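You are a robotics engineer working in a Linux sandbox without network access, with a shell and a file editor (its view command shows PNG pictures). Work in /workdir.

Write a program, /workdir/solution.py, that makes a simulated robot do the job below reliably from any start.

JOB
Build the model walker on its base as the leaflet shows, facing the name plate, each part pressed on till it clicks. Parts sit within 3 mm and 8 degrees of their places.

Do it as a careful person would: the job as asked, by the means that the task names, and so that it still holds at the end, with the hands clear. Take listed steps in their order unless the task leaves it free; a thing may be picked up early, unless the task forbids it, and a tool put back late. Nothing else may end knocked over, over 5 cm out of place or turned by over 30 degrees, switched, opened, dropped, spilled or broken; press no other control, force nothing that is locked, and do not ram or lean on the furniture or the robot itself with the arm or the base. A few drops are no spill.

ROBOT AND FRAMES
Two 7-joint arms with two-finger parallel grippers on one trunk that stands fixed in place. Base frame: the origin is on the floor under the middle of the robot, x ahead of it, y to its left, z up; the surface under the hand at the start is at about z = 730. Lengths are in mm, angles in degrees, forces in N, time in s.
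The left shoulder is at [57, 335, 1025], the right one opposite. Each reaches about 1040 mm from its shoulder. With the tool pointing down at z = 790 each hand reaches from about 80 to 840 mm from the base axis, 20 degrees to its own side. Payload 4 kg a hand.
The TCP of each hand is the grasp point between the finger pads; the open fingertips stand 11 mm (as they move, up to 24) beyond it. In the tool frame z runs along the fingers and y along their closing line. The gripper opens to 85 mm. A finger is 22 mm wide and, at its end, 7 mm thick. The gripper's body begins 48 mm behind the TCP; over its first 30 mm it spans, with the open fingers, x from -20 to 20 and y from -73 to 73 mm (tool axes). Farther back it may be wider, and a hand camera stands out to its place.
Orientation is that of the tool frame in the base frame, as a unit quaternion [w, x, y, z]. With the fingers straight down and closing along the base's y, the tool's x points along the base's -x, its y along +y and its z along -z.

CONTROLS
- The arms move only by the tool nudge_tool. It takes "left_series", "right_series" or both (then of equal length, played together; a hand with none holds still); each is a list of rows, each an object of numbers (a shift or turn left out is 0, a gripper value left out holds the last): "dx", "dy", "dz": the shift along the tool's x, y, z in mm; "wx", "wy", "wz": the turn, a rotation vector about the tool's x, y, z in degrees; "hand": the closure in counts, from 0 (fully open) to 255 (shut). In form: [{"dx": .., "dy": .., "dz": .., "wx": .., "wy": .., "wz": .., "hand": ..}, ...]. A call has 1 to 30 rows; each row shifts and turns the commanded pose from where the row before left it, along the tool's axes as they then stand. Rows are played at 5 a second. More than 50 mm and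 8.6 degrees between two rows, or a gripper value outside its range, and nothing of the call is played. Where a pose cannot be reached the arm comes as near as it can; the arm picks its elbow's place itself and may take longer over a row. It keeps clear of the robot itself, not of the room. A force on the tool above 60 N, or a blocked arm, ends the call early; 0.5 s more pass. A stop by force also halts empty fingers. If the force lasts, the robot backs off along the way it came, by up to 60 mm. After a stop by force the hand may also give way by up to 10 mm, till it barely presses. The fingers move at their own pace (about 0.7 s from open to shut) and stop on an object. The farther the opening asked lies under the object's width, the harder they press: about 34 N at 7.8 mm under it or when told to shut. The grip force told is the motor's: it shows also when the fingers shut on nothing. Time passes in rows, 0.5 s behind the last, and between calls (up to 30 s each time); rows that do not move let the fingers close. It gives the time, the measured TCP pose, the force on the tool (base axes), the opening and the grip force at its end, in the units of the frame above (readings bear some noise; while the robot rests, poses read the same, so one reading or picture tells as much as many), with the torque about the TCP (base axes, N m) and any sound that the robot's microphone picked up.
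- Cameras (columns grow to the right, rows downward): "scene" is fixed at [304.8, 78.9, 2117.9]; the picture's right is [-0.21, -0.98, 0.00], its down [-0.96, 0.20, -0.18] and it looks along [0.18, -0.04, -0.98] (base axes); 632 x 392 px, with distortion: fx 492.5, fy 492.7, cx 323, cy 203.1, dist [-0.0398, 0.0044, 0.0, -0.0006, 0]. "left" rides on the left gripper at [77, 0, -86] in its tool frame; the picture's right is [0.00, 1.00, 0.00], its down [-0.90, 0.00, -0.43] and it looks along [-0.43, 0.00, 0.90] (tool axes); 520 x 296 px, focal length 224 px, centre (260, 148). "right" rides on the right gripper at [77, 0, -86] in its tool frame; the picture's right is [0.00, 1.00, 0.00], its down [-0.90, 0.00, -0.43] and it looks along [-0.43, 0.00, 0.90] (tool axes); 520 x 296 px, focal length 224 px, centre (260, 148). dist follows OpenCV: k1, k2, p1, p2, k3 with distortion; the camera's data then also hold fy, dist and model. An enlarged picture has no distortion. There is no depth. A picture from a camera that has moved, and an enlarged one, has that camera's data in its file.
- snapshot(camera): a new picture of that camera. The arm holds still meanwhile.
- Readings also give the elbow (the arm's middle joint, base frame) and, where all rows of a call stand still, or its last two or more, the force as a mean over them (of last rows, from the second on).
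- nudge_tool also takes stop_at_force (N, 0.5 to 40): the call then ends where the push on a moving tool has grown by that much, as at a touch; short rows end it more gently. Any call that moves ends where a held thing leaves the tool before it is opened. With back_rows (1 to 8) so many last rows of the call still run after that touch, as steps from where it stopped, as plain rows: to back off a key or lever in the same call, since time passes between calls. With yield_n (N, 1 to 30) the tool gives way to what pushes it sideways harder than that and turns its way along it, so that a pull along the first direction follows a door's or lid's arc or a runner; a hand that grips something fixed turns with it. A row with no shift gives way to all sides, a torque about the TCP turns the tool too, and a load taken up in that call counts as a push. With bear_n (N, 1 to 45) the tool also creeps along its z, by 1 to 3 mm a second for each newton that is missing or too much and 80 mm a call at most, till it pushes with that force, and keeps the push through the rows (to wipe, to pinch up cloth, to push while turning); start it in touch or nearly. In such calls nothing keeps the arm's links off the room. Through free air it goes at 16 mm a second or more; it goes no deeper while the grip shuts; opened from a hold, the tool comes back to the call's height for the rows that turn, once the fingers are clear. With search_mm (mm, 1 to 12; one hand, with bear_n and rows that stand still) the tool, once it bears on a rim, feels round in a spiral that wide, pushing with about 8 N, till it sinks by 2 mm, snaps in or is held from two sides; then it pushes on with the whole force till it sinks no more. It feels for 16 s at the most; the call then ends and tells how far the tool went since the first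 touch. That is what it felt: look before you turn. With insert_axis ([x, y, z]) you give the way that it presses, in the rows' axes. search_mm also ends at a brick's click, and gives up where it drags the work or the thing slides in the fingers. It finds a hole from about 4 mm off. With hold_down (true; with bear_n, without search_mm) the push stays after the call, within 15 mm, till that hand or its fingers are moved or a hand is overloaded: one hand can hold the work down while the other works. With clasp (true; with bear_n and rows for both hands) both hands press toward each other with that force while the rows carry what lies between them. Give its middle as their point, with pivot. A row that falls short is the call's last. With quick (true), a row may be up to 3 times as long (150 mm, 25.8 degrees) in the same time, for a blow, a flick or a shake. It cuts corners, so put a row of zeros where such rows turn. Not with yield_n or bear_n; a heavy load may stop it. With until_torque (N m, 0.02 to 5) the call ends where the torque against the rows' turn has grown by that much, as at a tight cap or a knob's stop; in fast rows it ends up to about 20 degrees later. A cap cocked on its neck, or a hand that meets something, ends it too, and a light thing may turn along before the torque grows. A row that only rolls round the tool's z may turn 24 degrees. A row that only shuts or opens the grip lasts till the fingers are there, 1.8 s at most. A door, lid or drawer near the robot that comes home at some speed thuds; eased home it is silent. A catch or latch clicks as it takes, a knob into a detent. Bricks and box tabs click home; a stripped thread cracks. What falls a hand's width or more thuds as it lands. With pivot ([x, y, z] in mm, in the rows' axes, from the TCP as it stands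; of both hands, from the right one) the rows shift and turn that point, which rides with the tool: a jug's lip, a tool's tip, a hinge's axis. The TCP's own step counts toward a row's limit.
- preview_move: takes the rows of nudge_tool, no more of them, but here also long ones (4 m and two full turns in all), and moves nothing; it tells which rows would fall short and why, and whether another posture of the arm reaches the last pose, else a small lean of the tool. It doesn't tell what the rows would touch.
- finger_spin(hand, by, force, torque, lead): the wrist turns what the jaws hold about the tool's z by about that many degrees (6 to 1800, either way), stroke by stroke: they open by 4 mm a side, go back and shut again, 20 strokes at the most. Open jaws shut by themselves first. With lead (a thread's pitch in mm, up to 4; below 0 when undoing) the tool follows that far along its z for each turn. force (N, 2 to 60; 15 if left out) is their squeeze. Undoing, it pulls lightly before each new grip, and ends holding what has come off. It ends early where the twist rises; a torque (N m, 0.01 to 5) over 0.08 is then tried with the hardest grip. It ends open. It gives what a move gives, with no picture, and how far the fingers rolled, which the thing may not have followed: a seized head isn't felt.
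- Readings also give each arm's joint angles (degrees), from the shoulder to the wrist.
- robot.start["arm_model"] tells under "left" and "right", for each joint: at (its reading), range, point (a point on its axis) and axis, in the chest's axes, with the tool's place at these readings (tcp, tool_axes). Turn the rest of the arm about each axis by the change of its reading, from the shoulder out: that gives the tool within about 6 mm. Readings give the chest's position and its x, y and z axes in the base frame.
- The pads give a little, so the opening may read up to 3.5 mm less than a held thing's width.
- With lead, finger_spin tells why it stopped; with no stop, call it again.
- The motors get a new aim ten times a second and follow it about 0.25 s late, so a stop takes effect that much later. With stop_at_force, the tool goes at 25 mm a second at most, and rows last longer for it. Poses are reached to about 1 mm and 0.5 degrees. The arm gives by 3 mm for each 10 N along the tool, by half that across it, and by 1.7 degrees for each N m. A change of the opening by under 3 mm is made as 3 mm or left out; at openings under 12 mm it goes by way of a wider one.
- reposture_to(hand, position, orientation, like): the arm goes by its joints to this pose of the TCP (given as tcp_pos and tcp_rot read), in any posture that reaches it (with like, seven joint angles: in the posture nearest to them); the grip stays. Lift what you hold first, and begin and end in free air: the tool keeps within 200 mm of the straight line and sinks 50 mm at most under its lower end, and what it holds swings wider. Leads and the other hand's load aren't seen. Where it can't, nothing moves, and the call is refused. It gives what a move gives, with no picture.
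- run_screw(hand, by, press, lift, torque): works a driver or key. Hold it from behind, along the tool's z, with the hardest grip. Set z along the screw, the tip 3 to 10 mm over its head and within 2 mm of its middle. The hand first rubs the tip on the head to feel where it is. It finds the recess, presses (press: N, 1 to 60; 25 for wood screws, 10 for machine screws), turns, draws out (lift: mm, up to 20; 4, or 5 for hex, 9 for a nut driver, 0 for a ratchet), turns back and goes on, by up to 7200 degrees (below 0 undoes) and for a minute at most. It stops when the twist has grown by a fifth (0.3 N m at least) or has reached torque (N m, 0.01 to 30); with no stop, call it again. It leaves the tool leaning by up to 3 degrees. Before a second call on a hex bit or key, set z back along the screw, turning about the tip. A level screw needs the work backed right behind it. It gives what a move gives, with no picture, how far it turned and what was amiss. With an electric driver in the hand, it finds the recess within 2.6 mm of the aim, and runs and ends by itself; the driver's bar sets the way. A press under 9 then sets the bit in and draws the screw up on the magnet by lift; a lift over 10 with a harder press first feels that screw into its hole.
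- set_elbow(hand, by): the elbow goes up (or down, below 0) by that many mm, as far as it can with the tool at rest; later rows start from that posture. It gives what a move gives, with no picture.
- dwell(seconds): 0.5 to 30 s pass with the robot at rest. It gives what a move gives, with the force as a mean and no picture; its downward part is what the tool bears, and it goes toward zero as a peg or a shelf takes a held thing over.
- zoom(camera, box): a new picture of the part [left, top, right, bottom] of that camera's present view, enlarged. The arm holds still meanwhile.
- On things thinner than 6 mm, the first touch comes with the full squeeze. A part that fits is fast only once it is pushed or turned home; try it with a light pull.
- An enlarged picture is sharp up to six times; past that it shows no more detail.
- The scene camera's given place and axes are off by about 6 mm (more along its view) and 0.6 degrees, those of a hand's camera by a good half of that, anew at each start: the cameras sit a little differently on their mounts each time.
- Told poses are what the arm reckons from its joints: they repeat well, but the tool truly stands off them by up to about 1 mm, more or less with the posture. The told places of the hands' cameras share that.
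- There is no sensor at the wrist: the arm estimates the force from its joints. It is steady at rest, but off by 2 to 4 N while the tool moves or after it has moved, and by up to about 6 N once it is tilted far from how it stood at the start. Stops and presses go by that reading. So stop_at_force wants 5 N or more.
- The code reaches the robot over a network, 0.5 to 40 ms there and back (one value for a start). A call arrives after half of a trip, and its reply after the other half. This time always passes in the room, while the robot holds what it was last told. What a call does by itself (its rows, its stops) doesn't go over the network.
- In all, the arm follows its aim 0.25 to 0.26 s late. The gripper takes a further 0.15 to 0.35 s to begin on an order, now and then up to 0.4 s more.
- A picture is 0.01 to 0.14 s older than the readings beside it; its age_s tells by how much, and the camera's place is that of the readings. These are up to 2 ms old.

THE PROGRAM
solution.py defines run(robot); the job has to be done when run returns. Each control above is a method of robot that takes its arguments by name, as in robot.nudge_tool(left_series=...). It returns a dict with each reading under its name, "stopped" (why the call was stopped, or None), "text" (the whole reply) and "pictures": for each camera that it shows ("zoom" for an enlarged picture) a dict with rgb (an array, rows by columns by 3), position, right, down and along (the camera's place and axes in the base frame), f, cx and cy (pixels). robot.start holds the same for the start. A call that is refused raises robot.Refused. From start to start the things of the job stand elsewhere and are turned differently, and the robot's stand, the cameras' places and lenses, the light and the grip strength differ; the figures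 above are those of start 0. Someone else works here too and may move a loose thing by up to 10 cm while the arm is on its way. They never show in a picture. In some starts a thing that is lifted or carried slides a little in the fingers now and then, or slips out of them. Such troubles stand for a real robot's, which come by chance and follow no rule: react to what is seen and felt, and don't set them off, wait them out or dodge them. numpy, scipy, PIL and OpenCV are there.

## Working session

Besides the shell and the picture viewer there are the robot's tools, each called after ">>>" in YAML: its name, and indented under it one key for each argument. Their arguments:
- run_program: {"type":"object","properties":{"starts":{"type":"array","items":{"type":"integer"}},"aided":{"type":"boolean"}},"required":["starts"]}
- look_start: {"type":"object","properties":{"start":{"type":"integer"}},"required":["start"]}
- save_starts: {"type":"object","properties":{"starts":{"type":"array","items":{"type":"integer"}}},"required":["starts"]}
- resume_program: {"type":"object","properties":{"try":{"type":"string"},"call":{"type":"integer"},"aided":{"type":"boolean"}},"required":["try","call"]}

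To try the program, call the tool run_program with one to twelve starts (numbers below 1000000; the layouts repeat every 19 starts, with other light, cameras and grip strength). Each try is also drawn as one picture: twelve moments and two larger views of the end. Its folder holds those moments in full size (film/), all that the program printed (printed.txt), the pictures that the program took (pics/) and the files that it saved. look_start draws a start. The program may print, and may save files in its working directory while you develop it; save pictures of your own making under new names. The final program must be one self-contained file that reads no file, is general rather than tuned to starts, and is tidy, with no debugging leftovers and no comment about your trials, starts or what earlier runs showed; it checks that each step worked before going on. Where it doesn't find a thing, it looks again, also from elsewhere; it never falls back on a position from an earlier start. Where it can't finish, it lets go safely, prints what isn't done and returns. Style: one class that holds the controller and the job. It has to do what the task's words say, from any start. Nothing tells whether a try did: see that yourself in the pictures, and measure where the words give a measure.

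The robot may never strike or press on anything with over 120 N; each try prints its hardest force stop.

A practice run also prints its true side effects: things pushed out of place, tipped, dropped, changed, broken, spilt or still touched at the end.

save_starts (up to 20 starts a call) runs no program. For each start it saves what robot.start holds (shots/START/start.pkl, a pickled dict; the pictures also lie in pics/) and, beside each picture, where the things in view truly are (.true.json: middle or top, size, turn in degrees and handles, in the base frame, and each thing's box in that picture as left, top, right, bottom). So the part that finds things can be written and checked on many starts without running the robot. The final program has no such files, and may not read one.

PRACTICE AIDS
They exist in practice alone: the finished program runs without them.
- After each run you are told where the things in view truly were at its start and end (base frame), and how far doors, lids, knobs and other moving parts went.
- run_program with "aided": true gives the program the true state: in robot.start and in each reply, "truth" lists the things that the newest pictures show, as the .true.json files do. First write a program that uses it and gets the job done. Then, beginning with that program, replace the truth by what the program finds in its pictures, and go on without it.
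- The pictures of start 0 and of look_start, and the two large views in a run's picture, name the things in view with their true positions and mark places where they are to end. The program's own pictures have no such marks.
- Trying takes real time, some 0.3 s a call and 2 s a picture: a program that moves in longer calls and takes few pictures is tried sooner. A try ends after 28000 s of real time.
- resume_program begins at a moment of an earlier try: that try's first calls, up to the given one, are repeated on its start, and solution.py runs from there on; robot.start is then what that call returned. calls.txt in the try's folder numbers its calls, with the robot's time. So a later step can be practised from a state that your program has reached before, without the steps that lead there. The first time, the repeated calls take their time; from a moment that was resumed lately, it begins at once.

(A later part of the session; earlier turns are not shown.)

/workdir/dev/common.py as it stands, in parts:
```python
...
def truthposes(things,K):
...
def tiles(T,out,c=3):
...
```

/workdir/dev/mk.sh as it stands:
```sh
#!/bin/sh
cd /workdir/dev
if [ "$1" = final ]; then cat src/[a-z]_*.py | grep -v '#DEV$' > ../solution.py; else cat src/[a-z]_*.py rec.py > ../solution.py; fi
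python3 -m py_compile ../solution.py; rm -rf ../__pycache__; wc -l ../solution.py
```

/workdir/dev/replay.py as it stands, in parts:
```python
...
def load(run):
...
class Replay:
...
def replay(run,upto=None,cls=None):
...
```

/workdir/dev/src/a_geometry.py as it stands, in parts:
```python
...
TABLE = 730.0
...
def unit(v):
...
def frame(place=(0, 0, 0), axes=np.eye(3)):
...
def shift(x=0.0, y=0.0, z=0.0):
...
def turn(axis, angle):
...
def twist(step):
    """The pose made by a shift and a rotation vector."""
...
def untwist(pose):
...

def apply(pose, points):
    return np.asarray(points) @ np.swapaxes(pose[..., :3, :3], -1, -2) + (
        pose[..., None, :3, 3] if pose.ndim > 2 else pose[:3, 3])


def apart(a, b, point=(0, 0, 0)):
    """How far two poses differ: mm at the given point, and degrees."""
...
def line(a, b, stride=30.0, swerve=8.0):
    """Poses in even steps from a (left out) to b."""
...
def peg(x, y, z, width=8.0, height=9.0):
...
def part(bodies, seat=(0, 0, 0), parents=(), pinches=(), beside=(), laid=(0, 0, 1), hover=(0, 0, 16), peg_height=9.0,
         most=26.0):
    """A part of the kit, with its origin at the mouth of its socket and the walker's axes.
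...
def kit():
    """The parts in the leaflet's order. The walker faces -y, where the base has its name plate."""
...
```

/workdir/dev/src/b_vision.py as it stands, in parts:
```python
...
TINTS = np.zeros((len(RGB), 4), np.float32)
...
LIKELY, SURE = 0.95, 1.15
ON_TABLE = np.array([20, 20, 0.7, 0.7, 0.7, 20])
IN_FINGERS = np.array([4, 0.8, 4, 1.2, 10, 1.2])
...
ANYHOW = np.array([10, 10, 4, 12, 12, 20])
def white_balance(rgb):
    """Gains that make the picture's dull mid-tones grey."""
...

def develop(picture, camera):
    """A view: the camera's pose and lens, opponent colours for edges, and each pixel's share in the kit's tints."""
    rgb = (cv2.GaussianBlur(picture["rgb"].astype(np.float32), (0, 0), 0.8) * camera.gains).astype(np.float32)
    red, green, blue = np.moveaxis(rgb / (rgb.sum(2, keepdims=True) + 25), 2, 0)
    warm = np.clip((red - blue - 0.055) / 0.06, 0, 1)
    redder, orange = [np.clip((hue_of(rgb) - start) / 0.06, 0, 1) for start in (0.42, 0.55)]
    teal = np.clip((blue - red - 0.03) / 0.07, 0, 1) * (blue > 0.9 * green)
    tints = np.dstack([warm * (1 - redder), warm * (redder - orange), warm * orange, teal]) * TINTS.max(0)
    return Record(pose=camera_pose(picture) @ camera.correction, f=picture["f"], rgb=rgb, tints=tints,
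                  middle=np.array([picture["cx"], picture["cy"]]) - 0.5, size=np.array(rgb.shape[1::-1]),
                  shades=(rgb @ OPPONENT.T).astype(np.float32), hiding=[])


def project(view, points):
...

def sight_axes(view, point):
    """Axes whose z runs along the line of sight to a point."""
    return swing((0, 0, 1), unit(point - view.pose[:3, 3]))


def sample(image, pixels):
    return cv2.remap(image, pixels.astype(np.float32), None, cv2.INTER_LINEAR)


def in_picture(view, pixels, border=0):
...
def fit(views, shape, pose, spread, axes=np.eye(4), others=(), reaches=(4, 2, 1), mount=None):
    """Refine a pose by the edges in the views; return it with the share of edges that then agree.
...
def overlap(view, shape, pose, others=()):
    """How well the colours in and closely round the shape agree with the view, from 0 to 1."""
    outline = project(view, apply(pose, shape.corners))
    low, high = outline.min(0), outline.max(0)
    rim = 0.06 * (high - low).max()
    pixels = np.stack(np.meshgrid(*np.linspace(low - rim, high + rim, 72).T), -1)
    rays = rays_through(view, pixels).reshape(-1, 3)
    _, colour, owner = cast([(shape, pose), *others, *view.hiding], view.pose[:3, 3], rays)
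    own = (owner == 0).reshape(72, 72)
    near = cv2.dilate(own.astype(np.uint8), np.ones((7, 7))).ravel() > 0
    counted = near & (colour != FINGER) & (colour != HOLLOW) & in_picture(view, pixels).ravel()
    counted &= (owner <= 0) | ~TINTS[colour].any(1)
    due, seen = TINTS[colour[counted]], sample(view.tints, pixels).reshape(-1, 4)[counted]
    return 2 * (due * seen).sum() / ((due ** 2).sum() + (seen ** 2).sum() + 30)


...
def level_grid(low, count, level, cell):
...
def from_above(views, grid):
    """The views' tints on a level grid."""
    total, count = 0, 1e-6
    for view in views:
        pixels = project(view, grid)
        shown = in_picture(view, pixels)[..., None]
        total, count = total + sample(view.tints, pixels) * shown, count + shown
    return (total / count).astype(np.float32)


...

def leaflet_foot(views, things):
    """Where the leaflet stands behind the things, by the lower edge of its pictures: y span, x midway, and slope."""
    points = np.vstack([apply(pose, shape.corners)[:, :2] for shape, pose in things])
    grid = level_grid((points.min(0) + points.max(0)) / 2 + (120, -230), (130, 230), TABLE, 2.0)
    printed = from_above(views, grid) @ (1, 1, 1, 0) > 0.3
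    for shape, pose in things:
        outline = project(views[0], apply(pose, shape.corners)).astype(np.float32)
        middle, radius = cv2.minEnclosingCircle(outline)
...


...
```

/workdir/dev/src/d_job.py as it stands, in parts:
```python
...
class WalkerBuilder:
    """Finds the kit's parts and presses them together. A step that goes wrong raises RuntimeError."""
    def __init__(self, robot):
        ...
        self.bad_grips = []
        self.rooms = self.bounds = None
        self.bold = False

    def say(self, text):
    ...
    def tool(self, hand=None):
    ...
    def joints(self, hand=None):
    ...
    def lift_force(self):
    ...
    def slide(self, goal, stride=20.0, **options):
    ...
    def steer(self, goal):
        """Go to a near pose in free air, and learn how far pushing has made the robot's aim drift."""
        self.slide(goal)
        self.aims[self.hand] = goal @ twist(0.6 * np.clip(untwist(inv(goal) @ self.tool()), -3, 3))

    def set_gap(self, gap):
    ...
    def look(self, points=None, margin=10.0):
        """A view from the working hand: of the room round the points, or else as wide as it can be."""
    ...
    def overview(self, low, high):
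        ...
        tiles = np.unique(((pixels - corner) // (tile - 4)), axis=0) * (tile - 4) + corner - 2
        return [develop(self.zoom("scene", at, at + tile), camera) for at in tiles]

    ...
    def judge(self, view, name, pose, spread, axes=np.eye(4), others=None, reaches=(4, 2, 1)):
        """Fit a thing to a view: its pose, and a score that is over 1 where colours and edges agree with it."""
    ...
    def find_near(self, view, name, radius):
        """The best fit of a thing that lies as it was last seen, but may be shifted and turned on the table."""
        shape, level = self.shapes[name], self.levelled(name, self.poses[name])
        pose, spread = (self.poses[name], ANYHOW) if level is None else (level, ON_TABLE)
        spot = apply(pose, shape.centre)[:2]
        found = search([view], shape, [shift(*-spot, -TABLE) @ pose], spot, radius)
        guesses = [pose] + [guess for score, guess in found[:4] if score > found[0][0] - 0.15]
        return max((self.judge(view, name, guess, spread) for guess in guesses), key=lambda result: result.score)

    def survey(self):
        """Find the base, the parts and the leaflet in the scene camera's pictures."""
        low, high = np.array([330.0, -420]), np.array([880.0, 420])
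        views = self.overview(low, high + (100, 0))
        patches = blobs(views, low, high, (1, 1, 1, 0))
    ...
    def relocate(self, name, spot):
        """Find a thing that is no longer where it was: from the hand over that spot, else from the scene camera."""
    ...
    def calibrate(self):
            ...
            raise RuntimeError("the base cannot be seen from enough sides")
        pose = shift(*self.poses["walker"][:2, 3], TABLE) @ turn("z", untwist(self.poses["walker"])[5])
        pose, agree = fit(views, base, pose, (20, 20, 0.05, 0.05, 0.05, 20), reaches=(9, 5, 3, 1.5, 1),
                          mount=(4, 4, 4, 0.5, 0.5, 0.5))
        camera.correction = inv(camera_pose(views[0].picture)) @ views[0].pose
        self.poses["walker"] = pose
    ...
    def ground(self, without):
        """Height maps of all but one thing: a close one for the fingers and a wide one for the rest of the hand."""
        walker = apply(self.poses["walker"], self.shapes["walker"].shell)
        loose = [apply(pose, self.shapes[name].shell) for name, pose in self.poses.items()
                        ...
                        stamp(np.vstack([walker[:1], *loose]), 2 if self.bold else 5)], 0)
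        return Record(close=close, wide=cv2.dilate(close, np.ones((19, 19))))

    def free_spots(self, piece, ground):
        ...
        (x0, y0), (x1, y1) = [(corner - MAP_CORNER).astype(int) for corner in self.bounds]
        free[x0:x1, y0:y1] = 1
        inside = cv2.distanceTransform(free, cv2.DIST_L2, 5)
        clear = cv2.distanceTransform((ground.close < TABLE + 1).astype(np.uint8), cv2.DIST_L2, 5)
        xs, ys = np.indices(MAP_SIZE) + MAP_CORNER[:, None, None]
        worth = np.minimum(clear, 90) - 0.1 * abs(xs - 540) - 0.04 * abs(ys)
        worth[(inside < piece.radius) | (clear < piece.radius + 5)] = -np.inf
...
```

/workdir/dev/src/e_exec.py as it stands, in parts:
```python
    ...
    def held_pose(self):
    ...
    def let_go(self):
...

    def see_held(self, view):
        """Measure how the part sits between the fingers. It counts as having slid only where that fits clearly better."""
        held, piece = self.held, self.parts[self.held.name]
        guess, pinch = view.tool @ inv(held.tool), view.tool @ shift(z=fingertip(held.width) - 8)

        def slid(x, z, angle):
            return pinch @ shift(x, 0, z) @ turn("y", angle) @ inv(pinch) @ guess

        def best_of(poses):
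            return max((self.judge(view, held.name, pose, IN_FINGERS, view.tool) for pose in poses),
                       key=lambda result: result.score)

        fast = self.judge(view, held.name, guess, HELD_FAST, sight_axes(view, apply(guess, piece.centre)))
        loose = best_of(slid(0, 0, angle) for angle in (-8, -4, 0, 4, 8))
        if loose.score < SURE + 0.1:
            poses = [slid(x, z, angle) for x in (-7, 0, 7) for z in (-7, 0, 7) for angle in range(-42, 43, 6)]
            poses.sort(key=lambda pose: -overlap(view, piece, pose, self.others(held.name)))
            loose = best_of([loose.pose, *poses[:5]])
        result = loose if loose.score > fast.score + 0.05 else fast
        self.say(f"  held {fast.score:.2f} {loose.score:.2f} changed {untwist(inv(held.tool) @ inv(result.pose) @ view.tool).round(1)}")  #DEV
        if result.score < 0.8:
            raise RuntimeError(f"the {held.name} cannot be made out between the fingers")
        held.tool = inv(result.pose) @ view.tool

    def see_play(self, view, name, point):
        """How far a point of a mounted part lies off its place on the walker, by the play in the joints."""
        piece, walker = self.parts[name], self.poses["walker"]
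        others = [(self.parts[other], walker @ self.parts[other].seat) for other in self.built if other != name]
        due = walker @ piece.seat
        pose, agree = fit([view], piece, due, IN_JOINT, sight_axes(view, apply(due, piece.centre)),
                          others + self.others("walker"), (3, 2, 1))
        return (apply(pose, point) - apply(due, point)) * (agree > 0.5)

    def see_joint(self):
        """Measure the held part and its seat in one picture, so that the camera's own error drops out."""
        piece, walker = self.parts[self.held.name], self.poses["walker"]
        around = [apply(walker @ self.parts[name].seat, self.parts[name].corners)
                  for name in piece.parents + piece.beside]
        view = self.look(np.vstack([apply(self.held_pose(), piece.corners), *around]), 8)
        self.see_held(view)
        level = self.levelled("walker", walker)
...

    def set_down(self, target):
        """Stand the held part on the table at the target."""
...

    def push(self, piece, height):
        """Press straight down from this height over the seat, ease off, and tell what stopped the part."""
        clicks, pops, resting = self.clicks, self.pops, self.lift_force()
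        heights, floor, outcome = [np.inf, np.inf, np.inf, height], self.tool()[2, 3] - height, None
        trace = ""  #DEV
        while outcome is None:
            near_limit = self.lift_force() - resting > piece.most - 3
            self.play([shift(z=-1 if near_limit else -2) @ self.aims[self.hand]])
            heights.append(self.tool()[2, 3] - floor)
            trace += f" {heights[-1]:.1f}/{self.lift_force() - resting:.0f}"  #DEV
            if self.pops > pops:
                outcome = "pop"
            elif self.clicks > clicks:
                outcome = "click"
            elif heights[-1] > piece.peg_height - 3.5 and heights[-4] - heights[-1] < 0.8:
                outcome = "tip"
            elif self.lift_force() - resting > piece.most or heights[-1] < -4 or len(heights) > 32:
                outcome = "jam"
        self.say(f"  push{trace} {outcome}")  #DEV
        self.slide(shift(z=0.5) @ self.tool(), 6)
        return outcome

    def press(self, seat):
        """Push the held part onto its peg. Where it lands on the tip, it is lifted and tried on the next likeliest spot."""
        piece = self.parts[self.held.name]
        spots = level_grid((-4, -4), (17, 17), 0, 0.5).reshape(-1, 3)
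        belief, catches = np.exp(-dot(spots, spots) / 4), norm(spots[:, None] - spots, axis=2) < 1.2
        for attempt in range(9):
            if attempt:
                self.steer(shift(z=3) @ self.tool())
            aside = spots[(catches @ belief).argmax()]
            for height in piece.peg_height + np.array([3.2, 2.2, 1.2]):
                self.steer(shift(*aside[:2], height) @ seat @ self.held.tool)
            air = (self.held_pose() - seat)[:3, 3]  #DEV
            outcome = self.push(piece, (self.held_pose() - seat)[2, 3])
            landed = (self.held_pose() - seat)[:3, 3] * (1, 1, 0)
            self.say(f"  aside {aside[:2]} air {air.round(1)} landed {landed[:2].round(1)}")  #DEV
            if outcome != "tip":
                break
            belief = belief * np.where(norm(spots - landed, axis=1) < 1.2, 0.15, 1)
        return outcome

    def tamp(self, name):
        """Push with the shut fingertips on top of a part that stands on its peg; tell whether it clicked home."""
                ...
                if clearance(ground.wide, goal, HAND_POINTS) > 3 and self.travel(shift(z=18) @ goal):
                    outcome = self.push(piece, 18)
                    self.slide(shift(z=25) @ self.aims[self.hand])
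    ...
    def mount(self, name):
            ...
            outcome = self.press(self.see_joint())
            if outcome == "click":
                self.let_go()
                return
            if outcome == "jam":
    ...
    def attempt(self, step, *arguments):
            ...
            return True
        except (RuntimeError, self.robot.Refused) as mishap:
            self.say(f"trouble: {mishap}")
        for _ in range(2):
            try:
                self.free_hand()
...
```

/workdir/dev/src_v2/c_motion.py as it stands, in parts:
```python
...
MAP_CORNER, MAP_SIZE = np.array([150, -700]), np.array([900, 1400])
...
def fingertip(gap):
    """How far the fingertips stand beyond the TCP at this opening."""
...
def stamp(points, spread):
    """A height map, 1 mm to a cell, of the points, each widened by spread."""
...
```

```bash
cd /workdir/dev; cp -r src src_v3; cat > ed1.py <<'E'
def sub(f,a,b,n=1):
    p='/workdir/dev/src/'+f; s=open(p).read(); assert s.count(a)>=1,(f,a); assert n==0 or s.count(a)==n,(f,a,s.count(a)); open(p,'w').write(s.replace(a,b))
def between(f,a,b,new):
    p='/workdir/dev/src/'+f; s=open(p).read(); i=s.index(a); j=s.index(b,i); open(p,'w').write(s[:i]+new+s[j:])
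E
cat > ed2.py <<'E'
exec(open('ed1.py').read())
A,B,C,D,X='a_geometry.py','b_vision.py','c_motion.py','d_job.py','e_exec.py'
sub(A,'''def apply(pose, points):''','''def upright(pose):
    """The pose stood exactly on the table."""
    return shift(*pose[:2, 3], TABLE) @ turn("z", np.degrees(np.arctan2(pose[1, 0], pose[0, 0])))


def apply(pose, points):''')
between(B,'ON_TABLE =','ANYHOW','''STANDING = np.array([20, 20, 0.01, 0.01, 0.01, 20])
ON_TABLE = np.array([20, 20, 0.7, 0.7, 0.7, 20])
HELD_FAST = np.array([3, 3, 0.02, 0.05, 0.05, 0.1])
PIVOTED = np.array([4, 1, 0.02, 1.2, 10, 1.2])
IN_FINGERS = np.array([4, 0.8, 4, 1.2, 10, 1.2])
IN_JOINT = np.array([3, 3, 0.01, 1, 1, 1])
''')
sub(B,'def develop(picture, camera):','def develop(picture, camera, rim=None):')
sub(B,'.astype(np.float32), hiding=[])','.astype(np.float32), hiding=[], rim=rim)')
between(B,'def sight_axes','def sample','''def over_table(view, points):
    """Whether the lines of sight through the points end on the table, not on the floor, whose wood is tan too."""
    eye = view.pose[:3, 3]
    ends = eye + (points - eye) * (TABLE - eye[2]) / np.minimum((points - eye)[..., 2:], -1e-6)
    return (ends - view.rim[:3, 3]) @ view.rim[:3, 0] > 4


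''')
sub(B,'''    counted &= (owner <= 0) | ~TINTS[colour].any(1)
''','''    counted &= np.where(owner < 0, over_table(view, view.pose[:3, 3] + rays), (owner == 0) | ~TINTS[colour].any(1))
''')
sub(B,'''        total, count = total + sample(view.tints, pixels) * shown, count + shown
''','''        total += sample(view.tints, pixels) * shown * over_table(view, grid)[..., None]
        count += shown
''')
sub(B,'def leaflet_foot(','''def table_rim(view):
    """A frame on the table's front edge, where its white top gives way to the floor; its x points onto the table."""
    rims = np.array([shift(x, 0, TABLE) @ turn("z", angle) for x in range(280, 500, 2) for angle in range(-14, 15)])
    outer, inner = [sample(view.rgb, project(view, apply(rims, level_grid((x, -300), (1, 61), 0, 10)[:, 0])))[..., 2]
                    for x in (-3.5, 3.5)]
    return rims[np.clip((inner - outer) / (inner + 10), -0.5, 0.5).mean(1).argmax()]


def leaflet_foot(''')
sub(D,'''        self.rooms = self.bounds = None
''','''        self.rooms = [np.full(MAP_SIZE, TABLE + 125, np.float32)] * 2
        self.rim = self.bounds = None
''')
sub(D,'develop(picture, camera)','develop(picture, camera, self.rim)')
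sub(D,'at + tile), camera)','at + tile), camera, self.rim)')
sub(D,'''        pose, spread = (self.poses[name], ANYHOW) if level is None else (level, ON_TABLE)
''','''        pose, spread = (self.poses[name], ANYHOW) if level is None else (level, ON_TABLE)
        if name == "walker":
            pose, spread = upright(pose), STANDING
''')
sub(D,'''        low, high = np.array([330.0, -420]), np.array([880.0, 420])
''','''        self.rim = table_rim(develop(self.cameras["scene"].first, self.cameras["scene"]))
        low, high = np.array([330.0, -420]), np.array([880.0, 420])
''')
between(D,'        pose = shift(*self.poses["walker"][:2, 3], TABLE) @ turn','        camera.correction = inv','''        pose, agree = fit(views, base, self.poses["walker"], STANDING, reaches=(9, 5, 3, 1.5, 1),
                          mount=(4, 4, 4, 0.5, 0.5, 0.5))
''')
between(D,'        walker = apply(self.poses["walker"], self.shapes["walker"].shell)','        return Record(close','''        points = {name: apply(pose, self.shapes[name].shell) for name, pose in self.poses.items() if name != without}
        walker = points.pop("walker", np.zeros((0, 3)))
        loose = np.vstack([walker[:0], *points.values()])
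        close = np.max([self.rooms[self.bold], stamp(walker, 2), stamp(loose, 2 if self.bold else 5)], 0)
''')
sub(D,'''        free[x0:x1, y0:y1] = 1
        inside''','''        free[x0:x1, y0:y1] = 1
        xs, ys = np.indices(MAP_SIZE) + MAP_CORNER[:, None, None]
        free[(xs - self.rim[0, 3]) * self.rim[0, 0] + (ys - self.rim[1, 3]) * self.rim[1, 0] < 10] = 0
        inside''')
sub(D,'''        xs, ys = np.indices(MAP_SIZE) + MAP_CORNER[:, None, None]
        worth''','''        worth''')
sub(D,'''        self.aims[self.hand] = goal @ twist(0.6 * np.clip(untwist(inv(goal) @ self.tool()), -3, 3))
''','''        most = np.array([2.5, 2.5, 1])
        drift = np.clip((self.tool() - goal)[:3, 3], -most, most)
        turned = np.clip(untwist(inv(goal) @ self.tool()), -1.5, 1.5) * (0, 0, 0, 1, 1, 1)
        self.aims[self.hand] = shift(*0.6 * drift) @ goal @ twist(0.6 * turned)
''')
between(X,'    def see_held(','    def set_down(','''    def see_held(self, view):
        """Measure how the part sits between the fingers. It counts as having slid only where that fits far better."""
        held, piece = self.held, self.parts[self.held.name]
        guess, pinch = view.tool @ inv(held.tool), view.tool @ shift(z=fingertip(held.width) - 8)
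        held.sight = unit(apply(guess, piece.centre) - view.pose[:3, 3])
        across = unit(np.cross(view.tool[:3, 1], held.sight))
        axes = frame(axes=np.c_[across, np.cross(held.sight, across), held.sight])

        def slid(x, z, angle):
            return pinch @ shift(x, 0, z) @ turn("y", angle) @ inv(pinch) @ guess

        def merit(result):
            distance, angle = apart(result.pose, guess, piece.centre)
            return result.score - min(0.04 + 0.016 * angle + 0.015 * distance, 0.25) * (result is not fast)

        fast = self.judge(view, held.name, guess, HELD_FAST, axes)
        results = [fast] + [self.judge(view, held.name, slid(0, 0, angle), PIVOTED, axes) for angle in range(-8, 9, 4)]
        if max(result.score for result in results) < SURE:
            poses = [slid(x, z, angle) for x in (-7, 0, 7) for z in (-7, 0, 7) for angle in range(-42, 43, 6)]
            poses.sort(key=lambda pose: -overlap(view, piece, pose, self.others(held.name)))
            results += [self.judge(view, held.name, pose, IN_FINGERS, view.tool) for pose in poses[:5]]
        best = max(results, key=merit)
        self.say(f"  held {fast.score:.2f} {max(r.score for r in results[1:]):.2f} {'fast' if best is fast else 'LOOSE'} changed {untwist(inv(held.tool) @ inv(best.pose) @ view.tool).round(1)}")  #DEV
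        if best.score < 0.8:
            raise RuntimeError(f"the {held.name} cannot be made out between the fingers")
        held.tool = inv(best.pose) @ view.tool

    def see_mounted(self, view, name, spread):
        """The pose of one of the walker's parts, with the play in its joints, and how well its edges agree."""
        walker = self.poses["walker"]
        others = [(self.parts[other], walker @ self.parts[other].seat) for other in self.built if other != name]
        return fit([view], self.parts[name], walker @ self.parts[name].seat, spread,
                   others=others + self.others("walker"), reaches=(3, 2, 1))

    def see_joint(self):
        """Measure the held part and its seat in one picture, so that the camera's own error drops out."""
        piece, walker = self.parts[self.held.name], upright(self.poses["walker"])
        around = [apply(walker @ self.parts[name].seat, self.parts[name].corners)
                  for name in piece.parents + piece.beside]
        view = self.look(np.vstack([apply(self.held_pose(), piece.corners), *around]), 8)
        self.see_held(view)
        result = self.judge(view, "walker", walker, STANDING)
        if result.score < SURE:
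            result = max(result, self.find_near(view, "walker", 20), key=lambda result: result.score)
        self.say(f"  walker {result.score:.2f} changed {untwist(inv(walker) @ result.pose).round(1)}")  #DEV
        if result.score < LIKELY:
            self.relocate("walker", walker[:3, 3])
            raise RuntimeError("the walker was not where it had stood")
        self.poses["walker"] = result.pose
        seat, play = result.pose @ piece.seat, np.zeros(3)
        for name in set(piece.parents) - {"base"}:
            pose, agree = self.see_mounted(view, name, IN_JOINT)
            tip = (0, 0, piece.peg_height)
            seen = apply(pose @ inv(self.parts[name].seat) @ piece.seat, tip)
            play += (seen - apply(seat, tip)) * (agree > 0.5) / len(piece.parents)
        self.say(f"  play {play.round(1)}")  #DEV
        return shift(*play) @ seat

''')
between(X,'    def push(','    def tamp(','''    def push(self, piece, height):
        """Press straight down from this height over the seat, ease off, and tell what stopped the part."""
        clicks, pops, resting, start = self.clicks, self.pops, self.lift_force(), self.tool()[:3, 3]
        heights, outcome = [np.inf, np.inf, np.inf, height], None
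        trace = ""  #DEV
        while outcome is None:
            drift, near_limit = self.tool()[:2, 3] - start[:2], self.lift_force() - resting > piece.most - 3
            back = np.clip(0.6 * (np.clip(drift, -0.9, 0.9) - drift), -0.6, 0.6)
            self.play([shift(*back, -1 if near_limit else -2) @ self.aims[self.hand]])
            heights.append(height + self.tool()[2, 3] - start[2])
            trace += f" {heights[-1]:.1f}/{self.lift_force() - resting:.0f}"  #DEV
            at_limit = self.lift_force() - resting > piece.most or heights[-1] < -5 or len(heights) > 32
            if self.pops > pops:
                outcome = "pop"
            elif self.clicks > clicks:
                outcome = "click" if heights[-1] < 2.5 or at_limit else None
            elif heights[-1] > piece.peg_height - 3.5 and heights[-4] - heights[-1] < 0.8:
                outcome = "tip"
            elif at_limit:
                outcome = "jam"
        self.say(f"  push{trace} {outcome}")  #DEV
        self.slide(shift(z=0.5) @ self.tool(), 6)
        return outcome, heights[-1]

    def press(self, seat):
        """Push the held part onto its peg. Where it lands on the tip, it is lifted and tried on the next likeliest spot.

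        The height of the tip also tells how far the picture has misjudged the joint along its line of sight.
        """
        held, piece = self.held, self.parts[self.held.name]
        spots = level_grid((-7, -7), (29, 29), 0, 0.5).reshape(-1, 3)[:, :2]
        catches, untried = norm(spots[:, None] - spots, axis=2) < 1.2, np.ones(len(spots))
        error, tips = np.zeros(3), []
        for _ in range(9):
            if tips:
                self.steer(shift(z=3) @ self.tool())
            belief = untried * np.exp(-norm(spots - error[:2], axis=1) ** 2 / 4)
            aside = spots[(catches @ belief).argmax()]
            for height in error[2] + piece.peg_height + np.array([3.2, 2.2, 1.2]):
                self.steer(shift(*aside, height) @ seat @ held.tool)
            tried = (self.held_pose() - seat)[:3, 3]
            outcome, height = self.push(piece, tried[2] - error[2])
            self.say(f"  aside {aside} air {tried.round(1)} landed {(self.held_pose() - seat)[:3, 3].round(1)}")  #DEV
            if outcome != "tip":
                break
            untried[norm(spots - tried[:2], axis=1) < 1.2] *= 0.15
            tips.append(height + error[2] - piece.peg_height)
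            error = held.sight / min(held.sight[2], -0.6) * np.clip(max(tips), -4, 6) * (abs(max(tips)) > 1.3)
        return outcome

    def square_up(self):
        """With the part clicked home and still held, take out the lean that pressing has left in the joints."""
        held, piece = self.held, self.parts[self.held.name]
        base = apply(self.poses["walker"], self.parts["base"].corners)
        pose, agree = self.see_mounted(self.look(base, 8), "base", STANDING)
        self.say(f"  base {agree:.2f} changed {untwist(inv(self.poses['walker']) @ pose).round(1)}")  #DEV
        if agree > 0.4 and max(apart(pose, self.poses["walker"])) < 6:
            self.poses["walker"] = pose
        goal = shift(z=-0.5) @ self.poses["walker"] @ piece.seat @ held.tool
        for _ in range(4):
            distance, angle = apart(goal, self.tool(), (0, 0, fingertip(held.width) - 8))
            self.say(f"  square {(self.tool() - goal)[:3, 3].round(1)} {angle:.1f} force {self.reading[self.hand + '_wrist_force']}")  #DEV
            if distance < 0.7 and angle < 1:
                break
            self.steer(goal)

''')
sub(X,'outcome = self.push(piece, 18)','outcome, _ = self.push(piece, 18)')
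sub(X,'''            if outcome == "click":
                self.let_go()''','''            if outcome == "click":
                self.square_up()
                self.let_go()''')
sub(X,'''        for view in views:
            view.pose = error @ view.pose
''','''        self.rim = error @ self.rim
        for view in views:
            view.pose, view.rim = error @ view.pose, self.rim
''')
sub(X,'except (RuntimeError, self.robot.Refused) as mishap','except Exception as mishap',2)
sub(X,'''            self.say(f"trouble: {mishap}")
        for _''','''            self.say(f"trouble: {mishap}")
            if not isinstance(mishap, RuntimeError): import traceback; self.say("trouble" + traceback.format_exc()[-500:])  #DEV
        for _''')
E
python3 ed2.py; grep -n "sight_axes" src/*; cat > fl2.py <<'E'
exec(open('/workdir/dev/replay.py').read())
import os
T=[]
for s in sorted(os.listdir('/workdir/shots'),key=int)[:19]:
    st=pickle.load(open(f'/workdir/shots/{s}/start.pkl','rb')); p=st['pictures']['scene']
    v=develop(p,Record(gains=white_balance(p['rgb']),correction=np.eye(4))); t=time.time(); r=table_rim(v); t=time.time()-t
    im=p['rgb'][...,::-1].copy(); a,b=project(v,apply(r,[[0,-300,0],[0,300,0]])).astype(int); cv2.line(im,tuple(a),tuple(b),(0,0,255),1)
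    print(s,r[0,3],round(untwist(r)[5]),round(t,2),end='; ')
    T.append(im[110:380,130:520])
tiles(T,'o.png',4)
E
python3 fl2.py
```

```text
0 402.0 1 0.2; 1 358.0 0 0.13; 2 342.0 0 0.1; 3 344.0 0 0.1; 4 352.0 -1 0.1; 5 348.0 0 0.1; 6 324.0 14 0.17; 7 342.0 0 0.15; 8 354.0 0 0.2; 9 354.0 0 0.09; 10 406.0 0 0.21; 11 384.0 0 0.13; 12 320.0 10 0.2; 13 394.0 0 0.2; 14 404.0 0 0.1; 15 402.0 0 0.11; 16 338.0 0 0.1; 17 392.0 0 0.1; 18 394.0 0 0.1; 
```

View /workdir/dev/o.png

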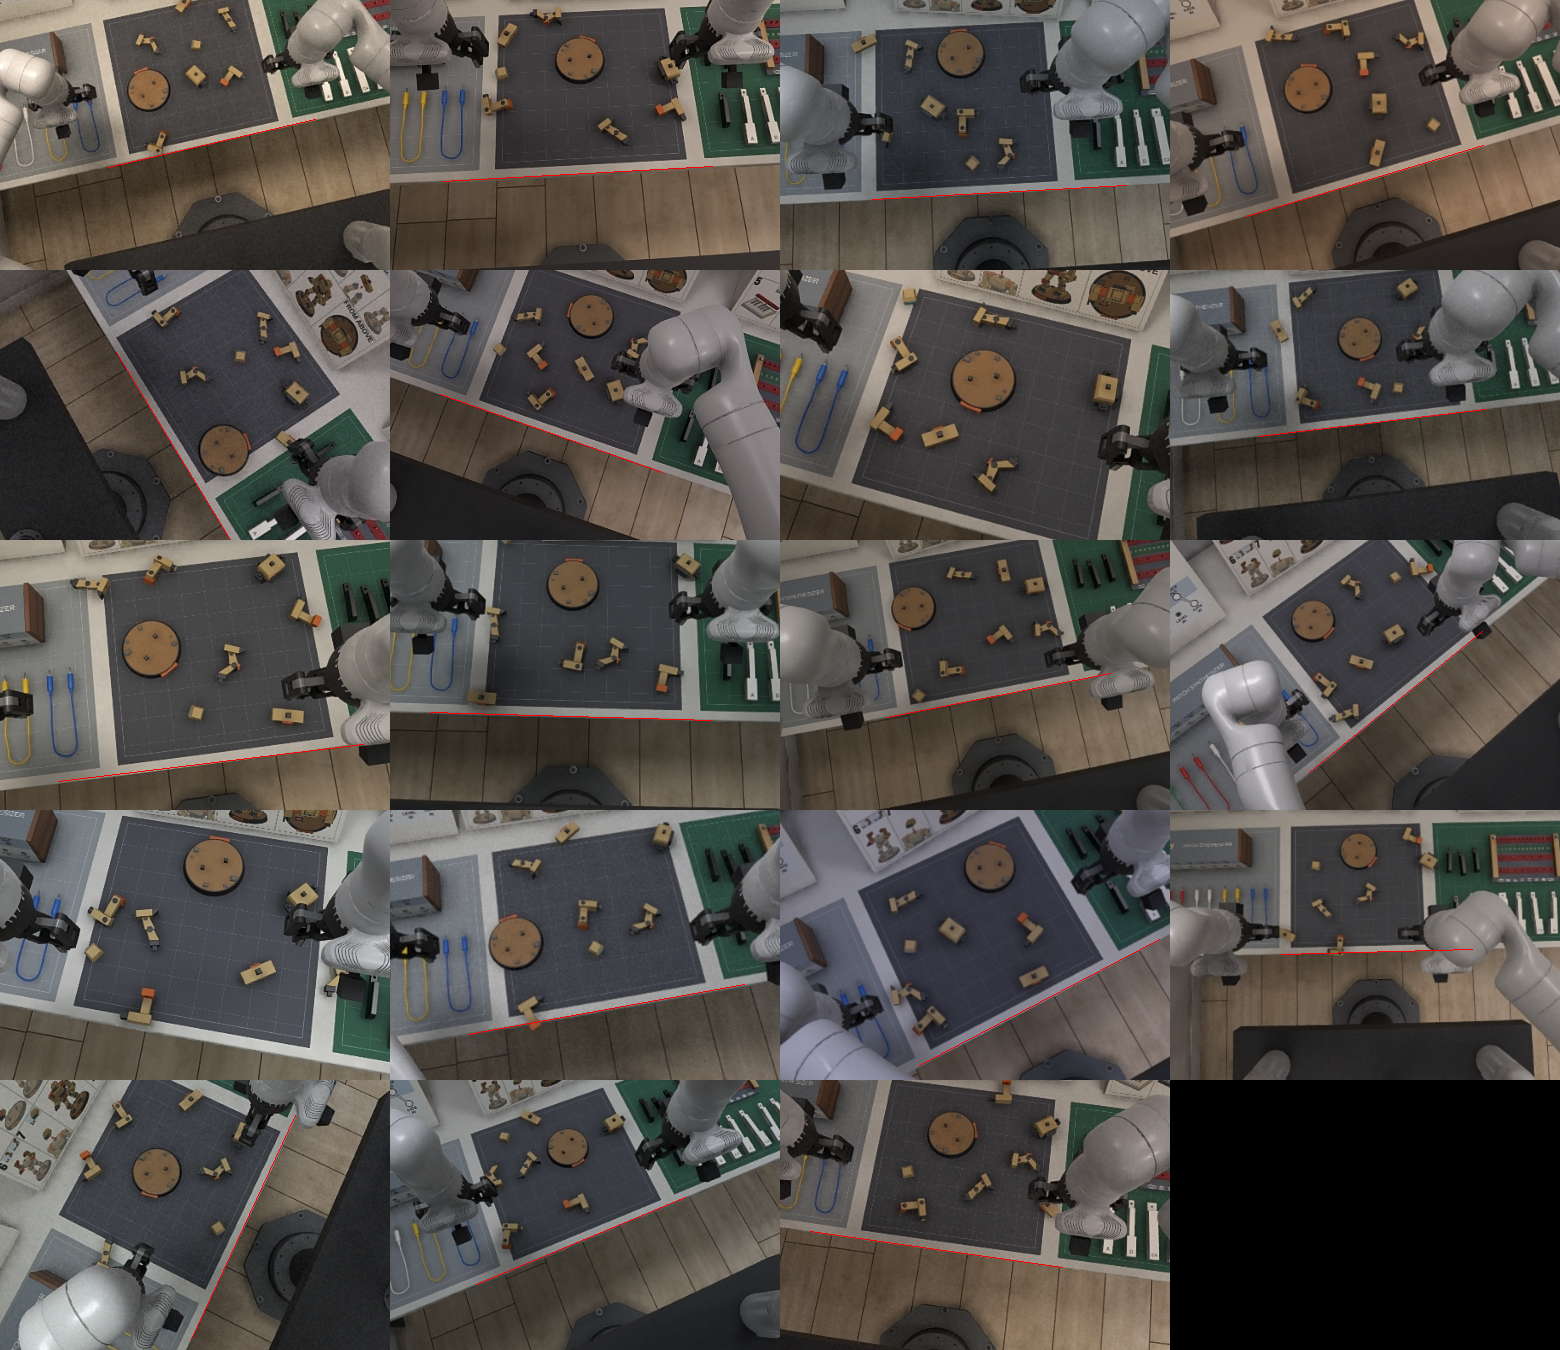

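```bash
cd /workdir/dev; export OMP_NUM_THREADS=1; cat > ed3.py <<'E'
exec(open('ed1.py').read())
A,B,C,D,X='a_geometry.py','b_vision.py','c_motion.py','d_job.py','e_exec.py'
between(B,'    rims = np.array','def leaflet_foot','''    rims = np.array([shift(x, 0, TABLE) @ turn("z", angle / 2) for x in range(280, 500, 2) for angle in range(-10, 11)])
    pixels = [project(view, apply(rims, level_grid((x, -300), (1, 61), 0, 10)[:, 0])) for x in (-3.5, 3.5)]
    outer, inner = [sample(view.rgb, at)[..., 2] for at in pixels]
    step = np.clip((inner - outer) / (inner + 10), -0.5, 0.5) * in_picture(view, pixels[0], 2)
    return rims[step.mean(1).argmax()]


''')
sub(B,'''        total += sample(view.tints, pixels) * shown * over_table(view, grid)[..., None]
        count += shown
''','''        tints = sample(view.tints, pixels)
        tints[..., :2] *= over_table(view, grid)[..., None]
        total, count = total + tints * shown, count + shown
''')
E
python3 ed3.py; python3 fl2.py; cat > sv.py <<'E'
exec(open('/workdir/dev/replay.py').read())
K=kit()
for run in sys.argv[1:]:
    r=Replay(run); b=WalkerBuilder(r); b.say=lambda t:None
    r.i=[i for i,(n,k,o) in enumerate(r.log) if n=='zoom'][0]; i0=r.i
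    b.survey()
    th={}
    for n,k,o in r.log[i0:r.i]: th.update({t['name']:t for t in o.get('truth',[])})
    if not th:
        s=int(run.split(':')[1])%19; t=json.load(open(f'/workdir/shots/{s}/pics/000_scene.true.json')); th={x['name']:x for x in (t if isinstance(t,list) else t['things'])}
    T=truthposes(th.values(),K); P=dict(b.poses); P['base']=P.pop('walker'); e=(T['base']-P['base'])[:3,3]
    print(run,b.rim[0,3],' '.join(f"{n[:4]} "+('%.0f/%.0f'%apart(shift(*e)@P[n],T[n],K[n].centre) if n in P else 'MISSING') for n in T))
E
python3 sv.py 18:13 18:8 18:10 18:11 18:12 16:5 16:6 16:7 15:4 15:1
```

```text
0 402.0 0 0.08; 1 358.0 0 0.08; 2 342.0 0 0.08; 3 344.0 0 0.08; 4 352.0 -1 0.08; 5 348.0 0 0.08; 6 346.0 0 0.08; 7 342.0 0 0.08; 8 354.0 0 0.08; 9 354.0 0 0.09; 10 406.0 0 0.08; 11 384.0 0 0.08; 12 400.0 0 0.08; 13 394.0 0 0.08; 14 404.0 0 0.08; 15 402.0 0 0.08; 16 338.0 0 0.08; 17 392.0 0 0.08; 18 394.0 0 0.08; 18:13 394.0 base 0/0 bent 2/1 stra 1/2 hip 3/5 tors 4/2 claw 2/3 lamp 2/4 head 1/2
18:8 354.0 base 0/3 bent 0/1 stra 2/1 hip 4/3 tors 1/3 claw 2/5 lamp 1/5 head 3/3
18:10 406.0 base 0/3 bent 2/1 stra 2/1 hip 1/1 tors 3/0 claw 3/4 lamp 2/5 head 2/2
18:11 384.0 base 0/1 bent 2/1 stra 1/5 hip 1/5 tors 1/2 claw 2/1 lamp 1/5 head 2/5
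18:12 400.0 base 0/2 bent 1/4 stra 1/5 hip 1/2 tors 1/3 claw 1/1 lamp 1/1 head 2/3
16:5 348.0 base 0/5 bent 3/5 stra 1/1 hip 1/2 tors 1/4 claw 1/1 lamp 1/1 head 0/1
16:6 346.0 base 0/1 bent 2/2 stra 4/3 hip 1/4 tors 4/1 claw 3/1 lamp 4/0 head 4/3
16:7 342.0 base 0/3 bent 1/4 stra 2/5 hip 3/4 tors 1/0 claw 2/1 lamp 1/3 head 1/5
15:4 352.0 base 0/4 bent 3/3 stra 5/1 hip 3/6 tors 4/3 claw 5/3 lamp 5/2 head 3/2
15:1 358.0 base 0/1 bent 2/2 stra 3/6 hip 4/0 tors 2/4 claw 3/1 lamp 3/3 head 1/2
```

```bash
cd /workdir/dev; ./mk.sh
```

```text
1618 ../solution.py
```

>>> run_program:
  starts: [9,12,14,15]
  aided: true

```text
start 9: the program ran to its end; ended at 614 s after 501 calls; force stops 0; side effects: none; picture: runs/019_start9/film.png
truly, at the start (base frame, mm): model base middle [649.0, 1.0, 741.0], turned 89.0 degrees; bent model leg middle [478.0, -88.0, 740.0], turned 151.0 degrees; straight model leg middle [543.0, 177.0, 740.0], turned 171.0 degrees; model hip block middle [380.0, 189.0, 742.0], turned -94.0 degrees; model torso middle [693.0, -259.0, 755.0], turned 53.0 degrees; claw arm middle [432.0, -216.0, 745.0], turned 168.0 degrees; lamp arm middle [482.0, -4.0, 742.0], turned 170.0 degrees; model head middle [762.0, 163.0, 740.0], turned -136.0 degrees; blue plug middle [546.0, 265.0, 736.0], turned -90.0 degrees; blue patch lead middle [454.0, 286.0, 733.0]; blue plug middle [546.0, 307.0, 736.0], turned -90.0 degrees; yellow plug middle [546.0, 357.0, 736.0], turned -90.0 degrees; black piano key middle [478.0, -346.0, 744.0], turned -93.0 degrees; yellow patch lead middle [454.0, 378.0, 733.0]; yellow plug middle [546.0, 399.0, 736.0], turned -90.0 degrees; black piano key middle [638.0, -331.0, 744.0], turned -93.0 degrees
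truly, at the end (base frame, mm): model base middle [650.0, 2.0, 741.0], turned 89.0 degrees; bent model leg middle [662.0, -20.0, 784.0], turned 89.0 degrees; straight model leg middle [640.0, 23.0, 784.0], turned 89.0 degrees; model hip block middle [651.0, 1.0, 827.0], turned 89.0 degrees; model torso middle [646.0, 1.0, 856.0], turned 90.0 degrees; claw arm middle [663.0, -40.0, 843.0], turned 89.0 degrees; lamp arm middle [661.0, 43.0, 843.0], turned 88.0 degrees; model head middle [649.0, 1.0, 883.0], turned 89.0 degrees; d piano key middle [459.0, -450.0, 738.0], turned -89.0 degrees; high c piano key middle [459.0, -502.0, 738.0], turned -87.0 degrees; white patch lead middle [454.0, 471.0, 733.0]; a piano key middle [459.0, -398.0, 738.0], turned -92.0 degrees; f piano key middle [459.0, -554.0, 738.0], turned -92.0 degrees; yellow patch lead middle [454.0, 378.0, 733.0]; white plug middle [546.0, 491.0, 736.0], turned -90.0 degrees; white plug middle [546.0, 449.0, 736.0], turned -90.0 degrees
 126.6 s  trouble: the bent leg slipped out of the fingers
 127.7 s  looking for the bent leg
 279.7 s  trouble: the hip slipped out of the fingers
 280.8 s  looking for the hip
 614.5 s  the walker is built
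 bent -0.8,0.6,0.4/0/0 stra -0.2,0.2,0.4/0/0 hip -1.0,0.8,0.5/0/1 tors -1.1,1.7,0.5/1/1 claw 0.3,0.9,0.2/0/1 lamp -0.8,1.8,0.2/-1/1 head -1.0,2.0,0.5/0/1

start 12: the program ran to its end; ended at 492 s after 417 calls; force stops 0; side effects: none; picture: runs/019_start12/film.png
truly, at the start (base frame, mm): model base middle [732.0, 77.0, 741.0], turned 88.0 degrees; bent model leg middle [552.0, -180.0, 740.0], turned -176.0 degrees; straight model leg middle [577.0, 177.0, 740.0], turned -165.0 degrees; model hip block middle [534.0, -35.0, 742.0], turned 122.0 degrees; model torso middle [688.0, -96.0, 755.0], turned -43.0 degrees; claw arm middle [436.0, 167.0, 745.0], turned 1.0 degrees; lamp arm middle [610.0, 266.0, 742.0], turned 159.0 degrees; model head middle [519.0, 271.0, 740.0], turned 147.0 degrees; black piano key middle [527.0, -246.0, 744.0], turned -93.0 degrees; blue patch lead middle [504.0, 386.0, 733.0]; black piano key middle [687.0, -231.0, 744.0], turned -93.0 degrees; a piano key middle [509.0, -298.0, 738.0], turned -92.0 degrees; blue plug middle [596.0, 365.0, 736.0], turned -90.0 degrees; black piano key middle [677.0, -273.0, 744.0], turned -86.0 degrees; blue plug middle [596.0, 407.0, 736.0], turned -90.0 degrees; yellow patch lead middle [504.0, 478.0, 733.0]
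truly, at the end (base frame, mm): model base middle [732.0, 77.0, 741.0], turned 88.0 degrees; bent model leg middle [744.0, 56.0, 784.0], turned 87.0 degrees; straight model leg middle [723.0, 99.0, 784.0], turned 88.0 degrees; model hip block middle [734.0, 77.0, 827.0], turned 88.0 degrees; model torso middle [730.0, 78.0, 855.0], turned 87.0 degrees; claw arm middle [744.0, 35.0, 843.0], turned 86.0 degrees; lamp arm middle [746.0, 118.0, 843.0], turned 88.0 degrees; model head middle [733.0, 78.0, 883.0], turned 88.0 degrees; f piano key middle [509.0, -454.0, 738.0], turned -92.0 degrees; low c piano key middle [509.0, -506.0, 738.0], turned -87.0 degrees; yellow patch lead middle [504.0, 478.0, 733.0]; high c piano key middle [509.0, -402.0, 738.0], turned -87.0 degrees; blue patch lead middle [504.0, 386.0, 733.0]; white patch lead middle [505.0, 571.0, 733.0]; d piano key middle [509.0, -350.0, 738.0], turned -89.0 degrees; yellow plug middle [596.0, 457.0, 736.0], turned -90.0 degrees
 157.4 s  trouble: the straight leg slipped out of the fingers
 158.5 s  looking for the straight leg
 209.7 s  trouble: the straight leg slipped out of the fingers
 210.8 s  looking for the straight leg
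 492.4 s  the walker is built
 bent 0.4,0.2,0.4/-1/0 stra 0.7,-0.4,0.4/0/0 hip 0.1,-0.2,0.5/0/0 tors 0.9,-0.2,-0.5/-1/0 claw 0.5,1.2,0.2/-2/1 lamp -0.6,-0.5,0.2/0/2 head 1.0,0.0,0.5/0/0

start 14: the program ran to its end; ended at 588 s after 474 calls; force stops 0; side effects: none; picture: runs/019_start14/film.png
truly, at the start (base frame, mm): model base middle [727.0, -17.0, 741.0], turned 45.0 degrees; bent model leg middle [545.0, 272.0, 740.0], turned -105.0 degrees; straight model leg middle [738.0, 191.0, 740.0], turned -103.0 degrees; model hip block middle [452.0, 16.0, 742.0], turned -92.0 degrees; model torso middle [626.0, 128.0, 755.0], turned -153.0 degrees; claw arm middle [553.0, -18.0, 745.0], turned 21.0 degrees; lamp arm middle [463.0, 264.0, 742.0], turned -70.0 degrees; model head middle [637.0, 230.0, 740.0], turned -121.0 degrees; blue patch lead middle [504.0, 386.0, 733.0]; blue plug middle [596.0, 365.0, 736.0], turned -90.0 degrees; blue plug middle [596.0, 407.0, 736.0], turned -90.0 degrees; yellow patch lead middle [504.0, 478.0, 733.0]; yellow plug middle [596.0, 457.0, 736.0], turned -90.0 degrees; black piano key middle [528.0, -246.0, 744.0], turned -93.0 degrees; yellow plug middle [596.0, 499.0, 736.0], turned -90.0 degrees; white plug middle [596.0, 549.0, 736.0], turned -90.0 degrees
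truly, at the end (base frame, mm): model base middle [727.0, -17.0, 741.0], turned 45.0 degrees; bent model leg middle [721.0, -41.0, 783.0], turned 45.0 degrees; straight model leg middle [735.0, 5.0, 784.0], turned 44.0 degrees; model hip block middle [728.0, -18.0, 827.0], turned 44.0 degrees; model torso middle [725.0, -15.0, 855.0], turned 43.0 degrees; claw arm middle [706.0, -56.0, 843.0], turned 45.0 degrees; lamp arm middle [766.0, 2.0, 843.0], turned 42.0 degrees; model head middle [727.0, -18.0, 882.0], turned 44.0 degrees; f piano key middle [509.0, -454.0, 738.0], turned -92.0 degrees; low c piano key middle [509.0, -506.0, 738.0], turned -87.0 degrees; yellow patch lead middle [504.0, 478.0, 733.0]; high c piano key middle [509.0, -402.0, 738.0], turned -87.0 degrees; blue patch lead middle [504.0, 386.0, 733.0]; white patch lead middle [504.0, 571.0, 733.0]; d piano key middle [509.0, -350.0, 738.0], turned -89.0 degrees; yellow plug middle [596.0, 457.0, 736.0], turned -90.0 degrees
 106.4 s  trouble: the bent leg slipped out of the fingers
 107.6 s  looking for the bent leg
 509.4 s  trouble: the head slipped out of the fingers
 510.6 s  looking for the head
 587.8 s  the walker is built
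 bent -0.2,0.2,-0.6/0/0 stra 0.2,-0.3,0.4/-1/0 hip 0.0,0.4,0.5/-1/0 tors 0.0,0.6,-0.5/-2/0 claw -0.4,1.9,0.2/0/0 lamp -1.0,-2.0,0.2/-3/0 head -0.7,0.3,-0.5/-1/0

start 15: the program ran to its end; ended at 460 s after 387 calls; force stops 0; side effects: none; picture: runs/019_start15/film.png
truly, at the start (base frame, mm): model base middle [725.0, 62.0, 741.0], turned -41.0 degrees; bent model leg middle [574.0, 39.0, 740.0], turned 145.0 degrees; straight model leg middle [530.0, 177.0, 740.0], turned -154.0 degrees; model hip block middle [461.0, 298.0, 742.0], turned 64.0 degrees; model torso middle [683.0, -161.0, 755.0], turned -124.0 degrees; claw arm middle [774.0, -120.0, 745.0], turned -115.0 degrees; lamp arm middle [425.0, 138.0, 742.0], turned 173.0 degrees; model head middle [678.0, 201.0, 740.0], turned -96.0 degrees; black piano key middle [528.0, -246.0, 744.0], turned -93.0 degrees; blue patch lead middle [504.0, 386.0, 733.0]; a piano key middle [509.0, -298.0, 738.0], turned -92.0 degrees; blue plug middle [596.0, 365.0, 736.0], turned -90.0 degrees; blue plug middle [596.0, 407.0, 736.0], turned -90.0 degrees; d piano key middle [509.0, -350.0, 738.0], turned -89.0 degrees; yellow patch lead middle [504.0, 478.0, 733.0]; black piano key middle [688.0, -231.0, 744.0], turned -93.0 degrees
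truly, at the end (base frame, mm): model base middle [724.0, 61.0, 741.0], turned -41.0 degrees; bent model leg middle [700.0, 65.0, 784.0], turned -41.0 degrees; straight model leg middle [747.0, 55.0, 784.0], turned -41.0 degrees; model hip block middle [723.0, 60.0, 827.0], turned -41.0 degrees; model torso middle [726.0, 63.0, 856.0], turned -42.0 degrees; claw arm middle [683.0, 78.0, 843.0], turned -41.0 degrees; lamp arm middle [747.0, 25.0, 843.0], turned -41.0 degrees; model head middle [723.0, 61.0, 883.0], turned -40.0 degrees; f piano key middle [509.0, -454.0, 738.0], turned -92.0 degrees; low c piano key middle [509.0, -506.0, 738.0], turned -87.0 degrees; yellow patch lead middle [504.0, 478.0, 733.0]; high c piano key middle [509.0, -402.0, 738.0], turned -87.0 degrees; blue patch lead middle [504.0, 386.0, 733.0]; white patch lead middle [504.0, 571.0, 733.0]; d piano key middle [509.0, -350.0, 738.0], turned -89.0 degrees; yellow plug middle [596.0, 457.0, 736.0], turned -90.0 degrees
 459.9 s  the walker is built
 bent 0.3,0.2,0.4/0/0 stra 0.3,0.4,0.4/0/0 hip -0.1,0.4,0.5/0/0 tors 0.2,0.6,0.5/-1/0 claw -0.1,0.6,0.2/0/1 lamp -1.0,0.0,0.2/0/0 head -0.8,0.3,0.5/1/0
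```

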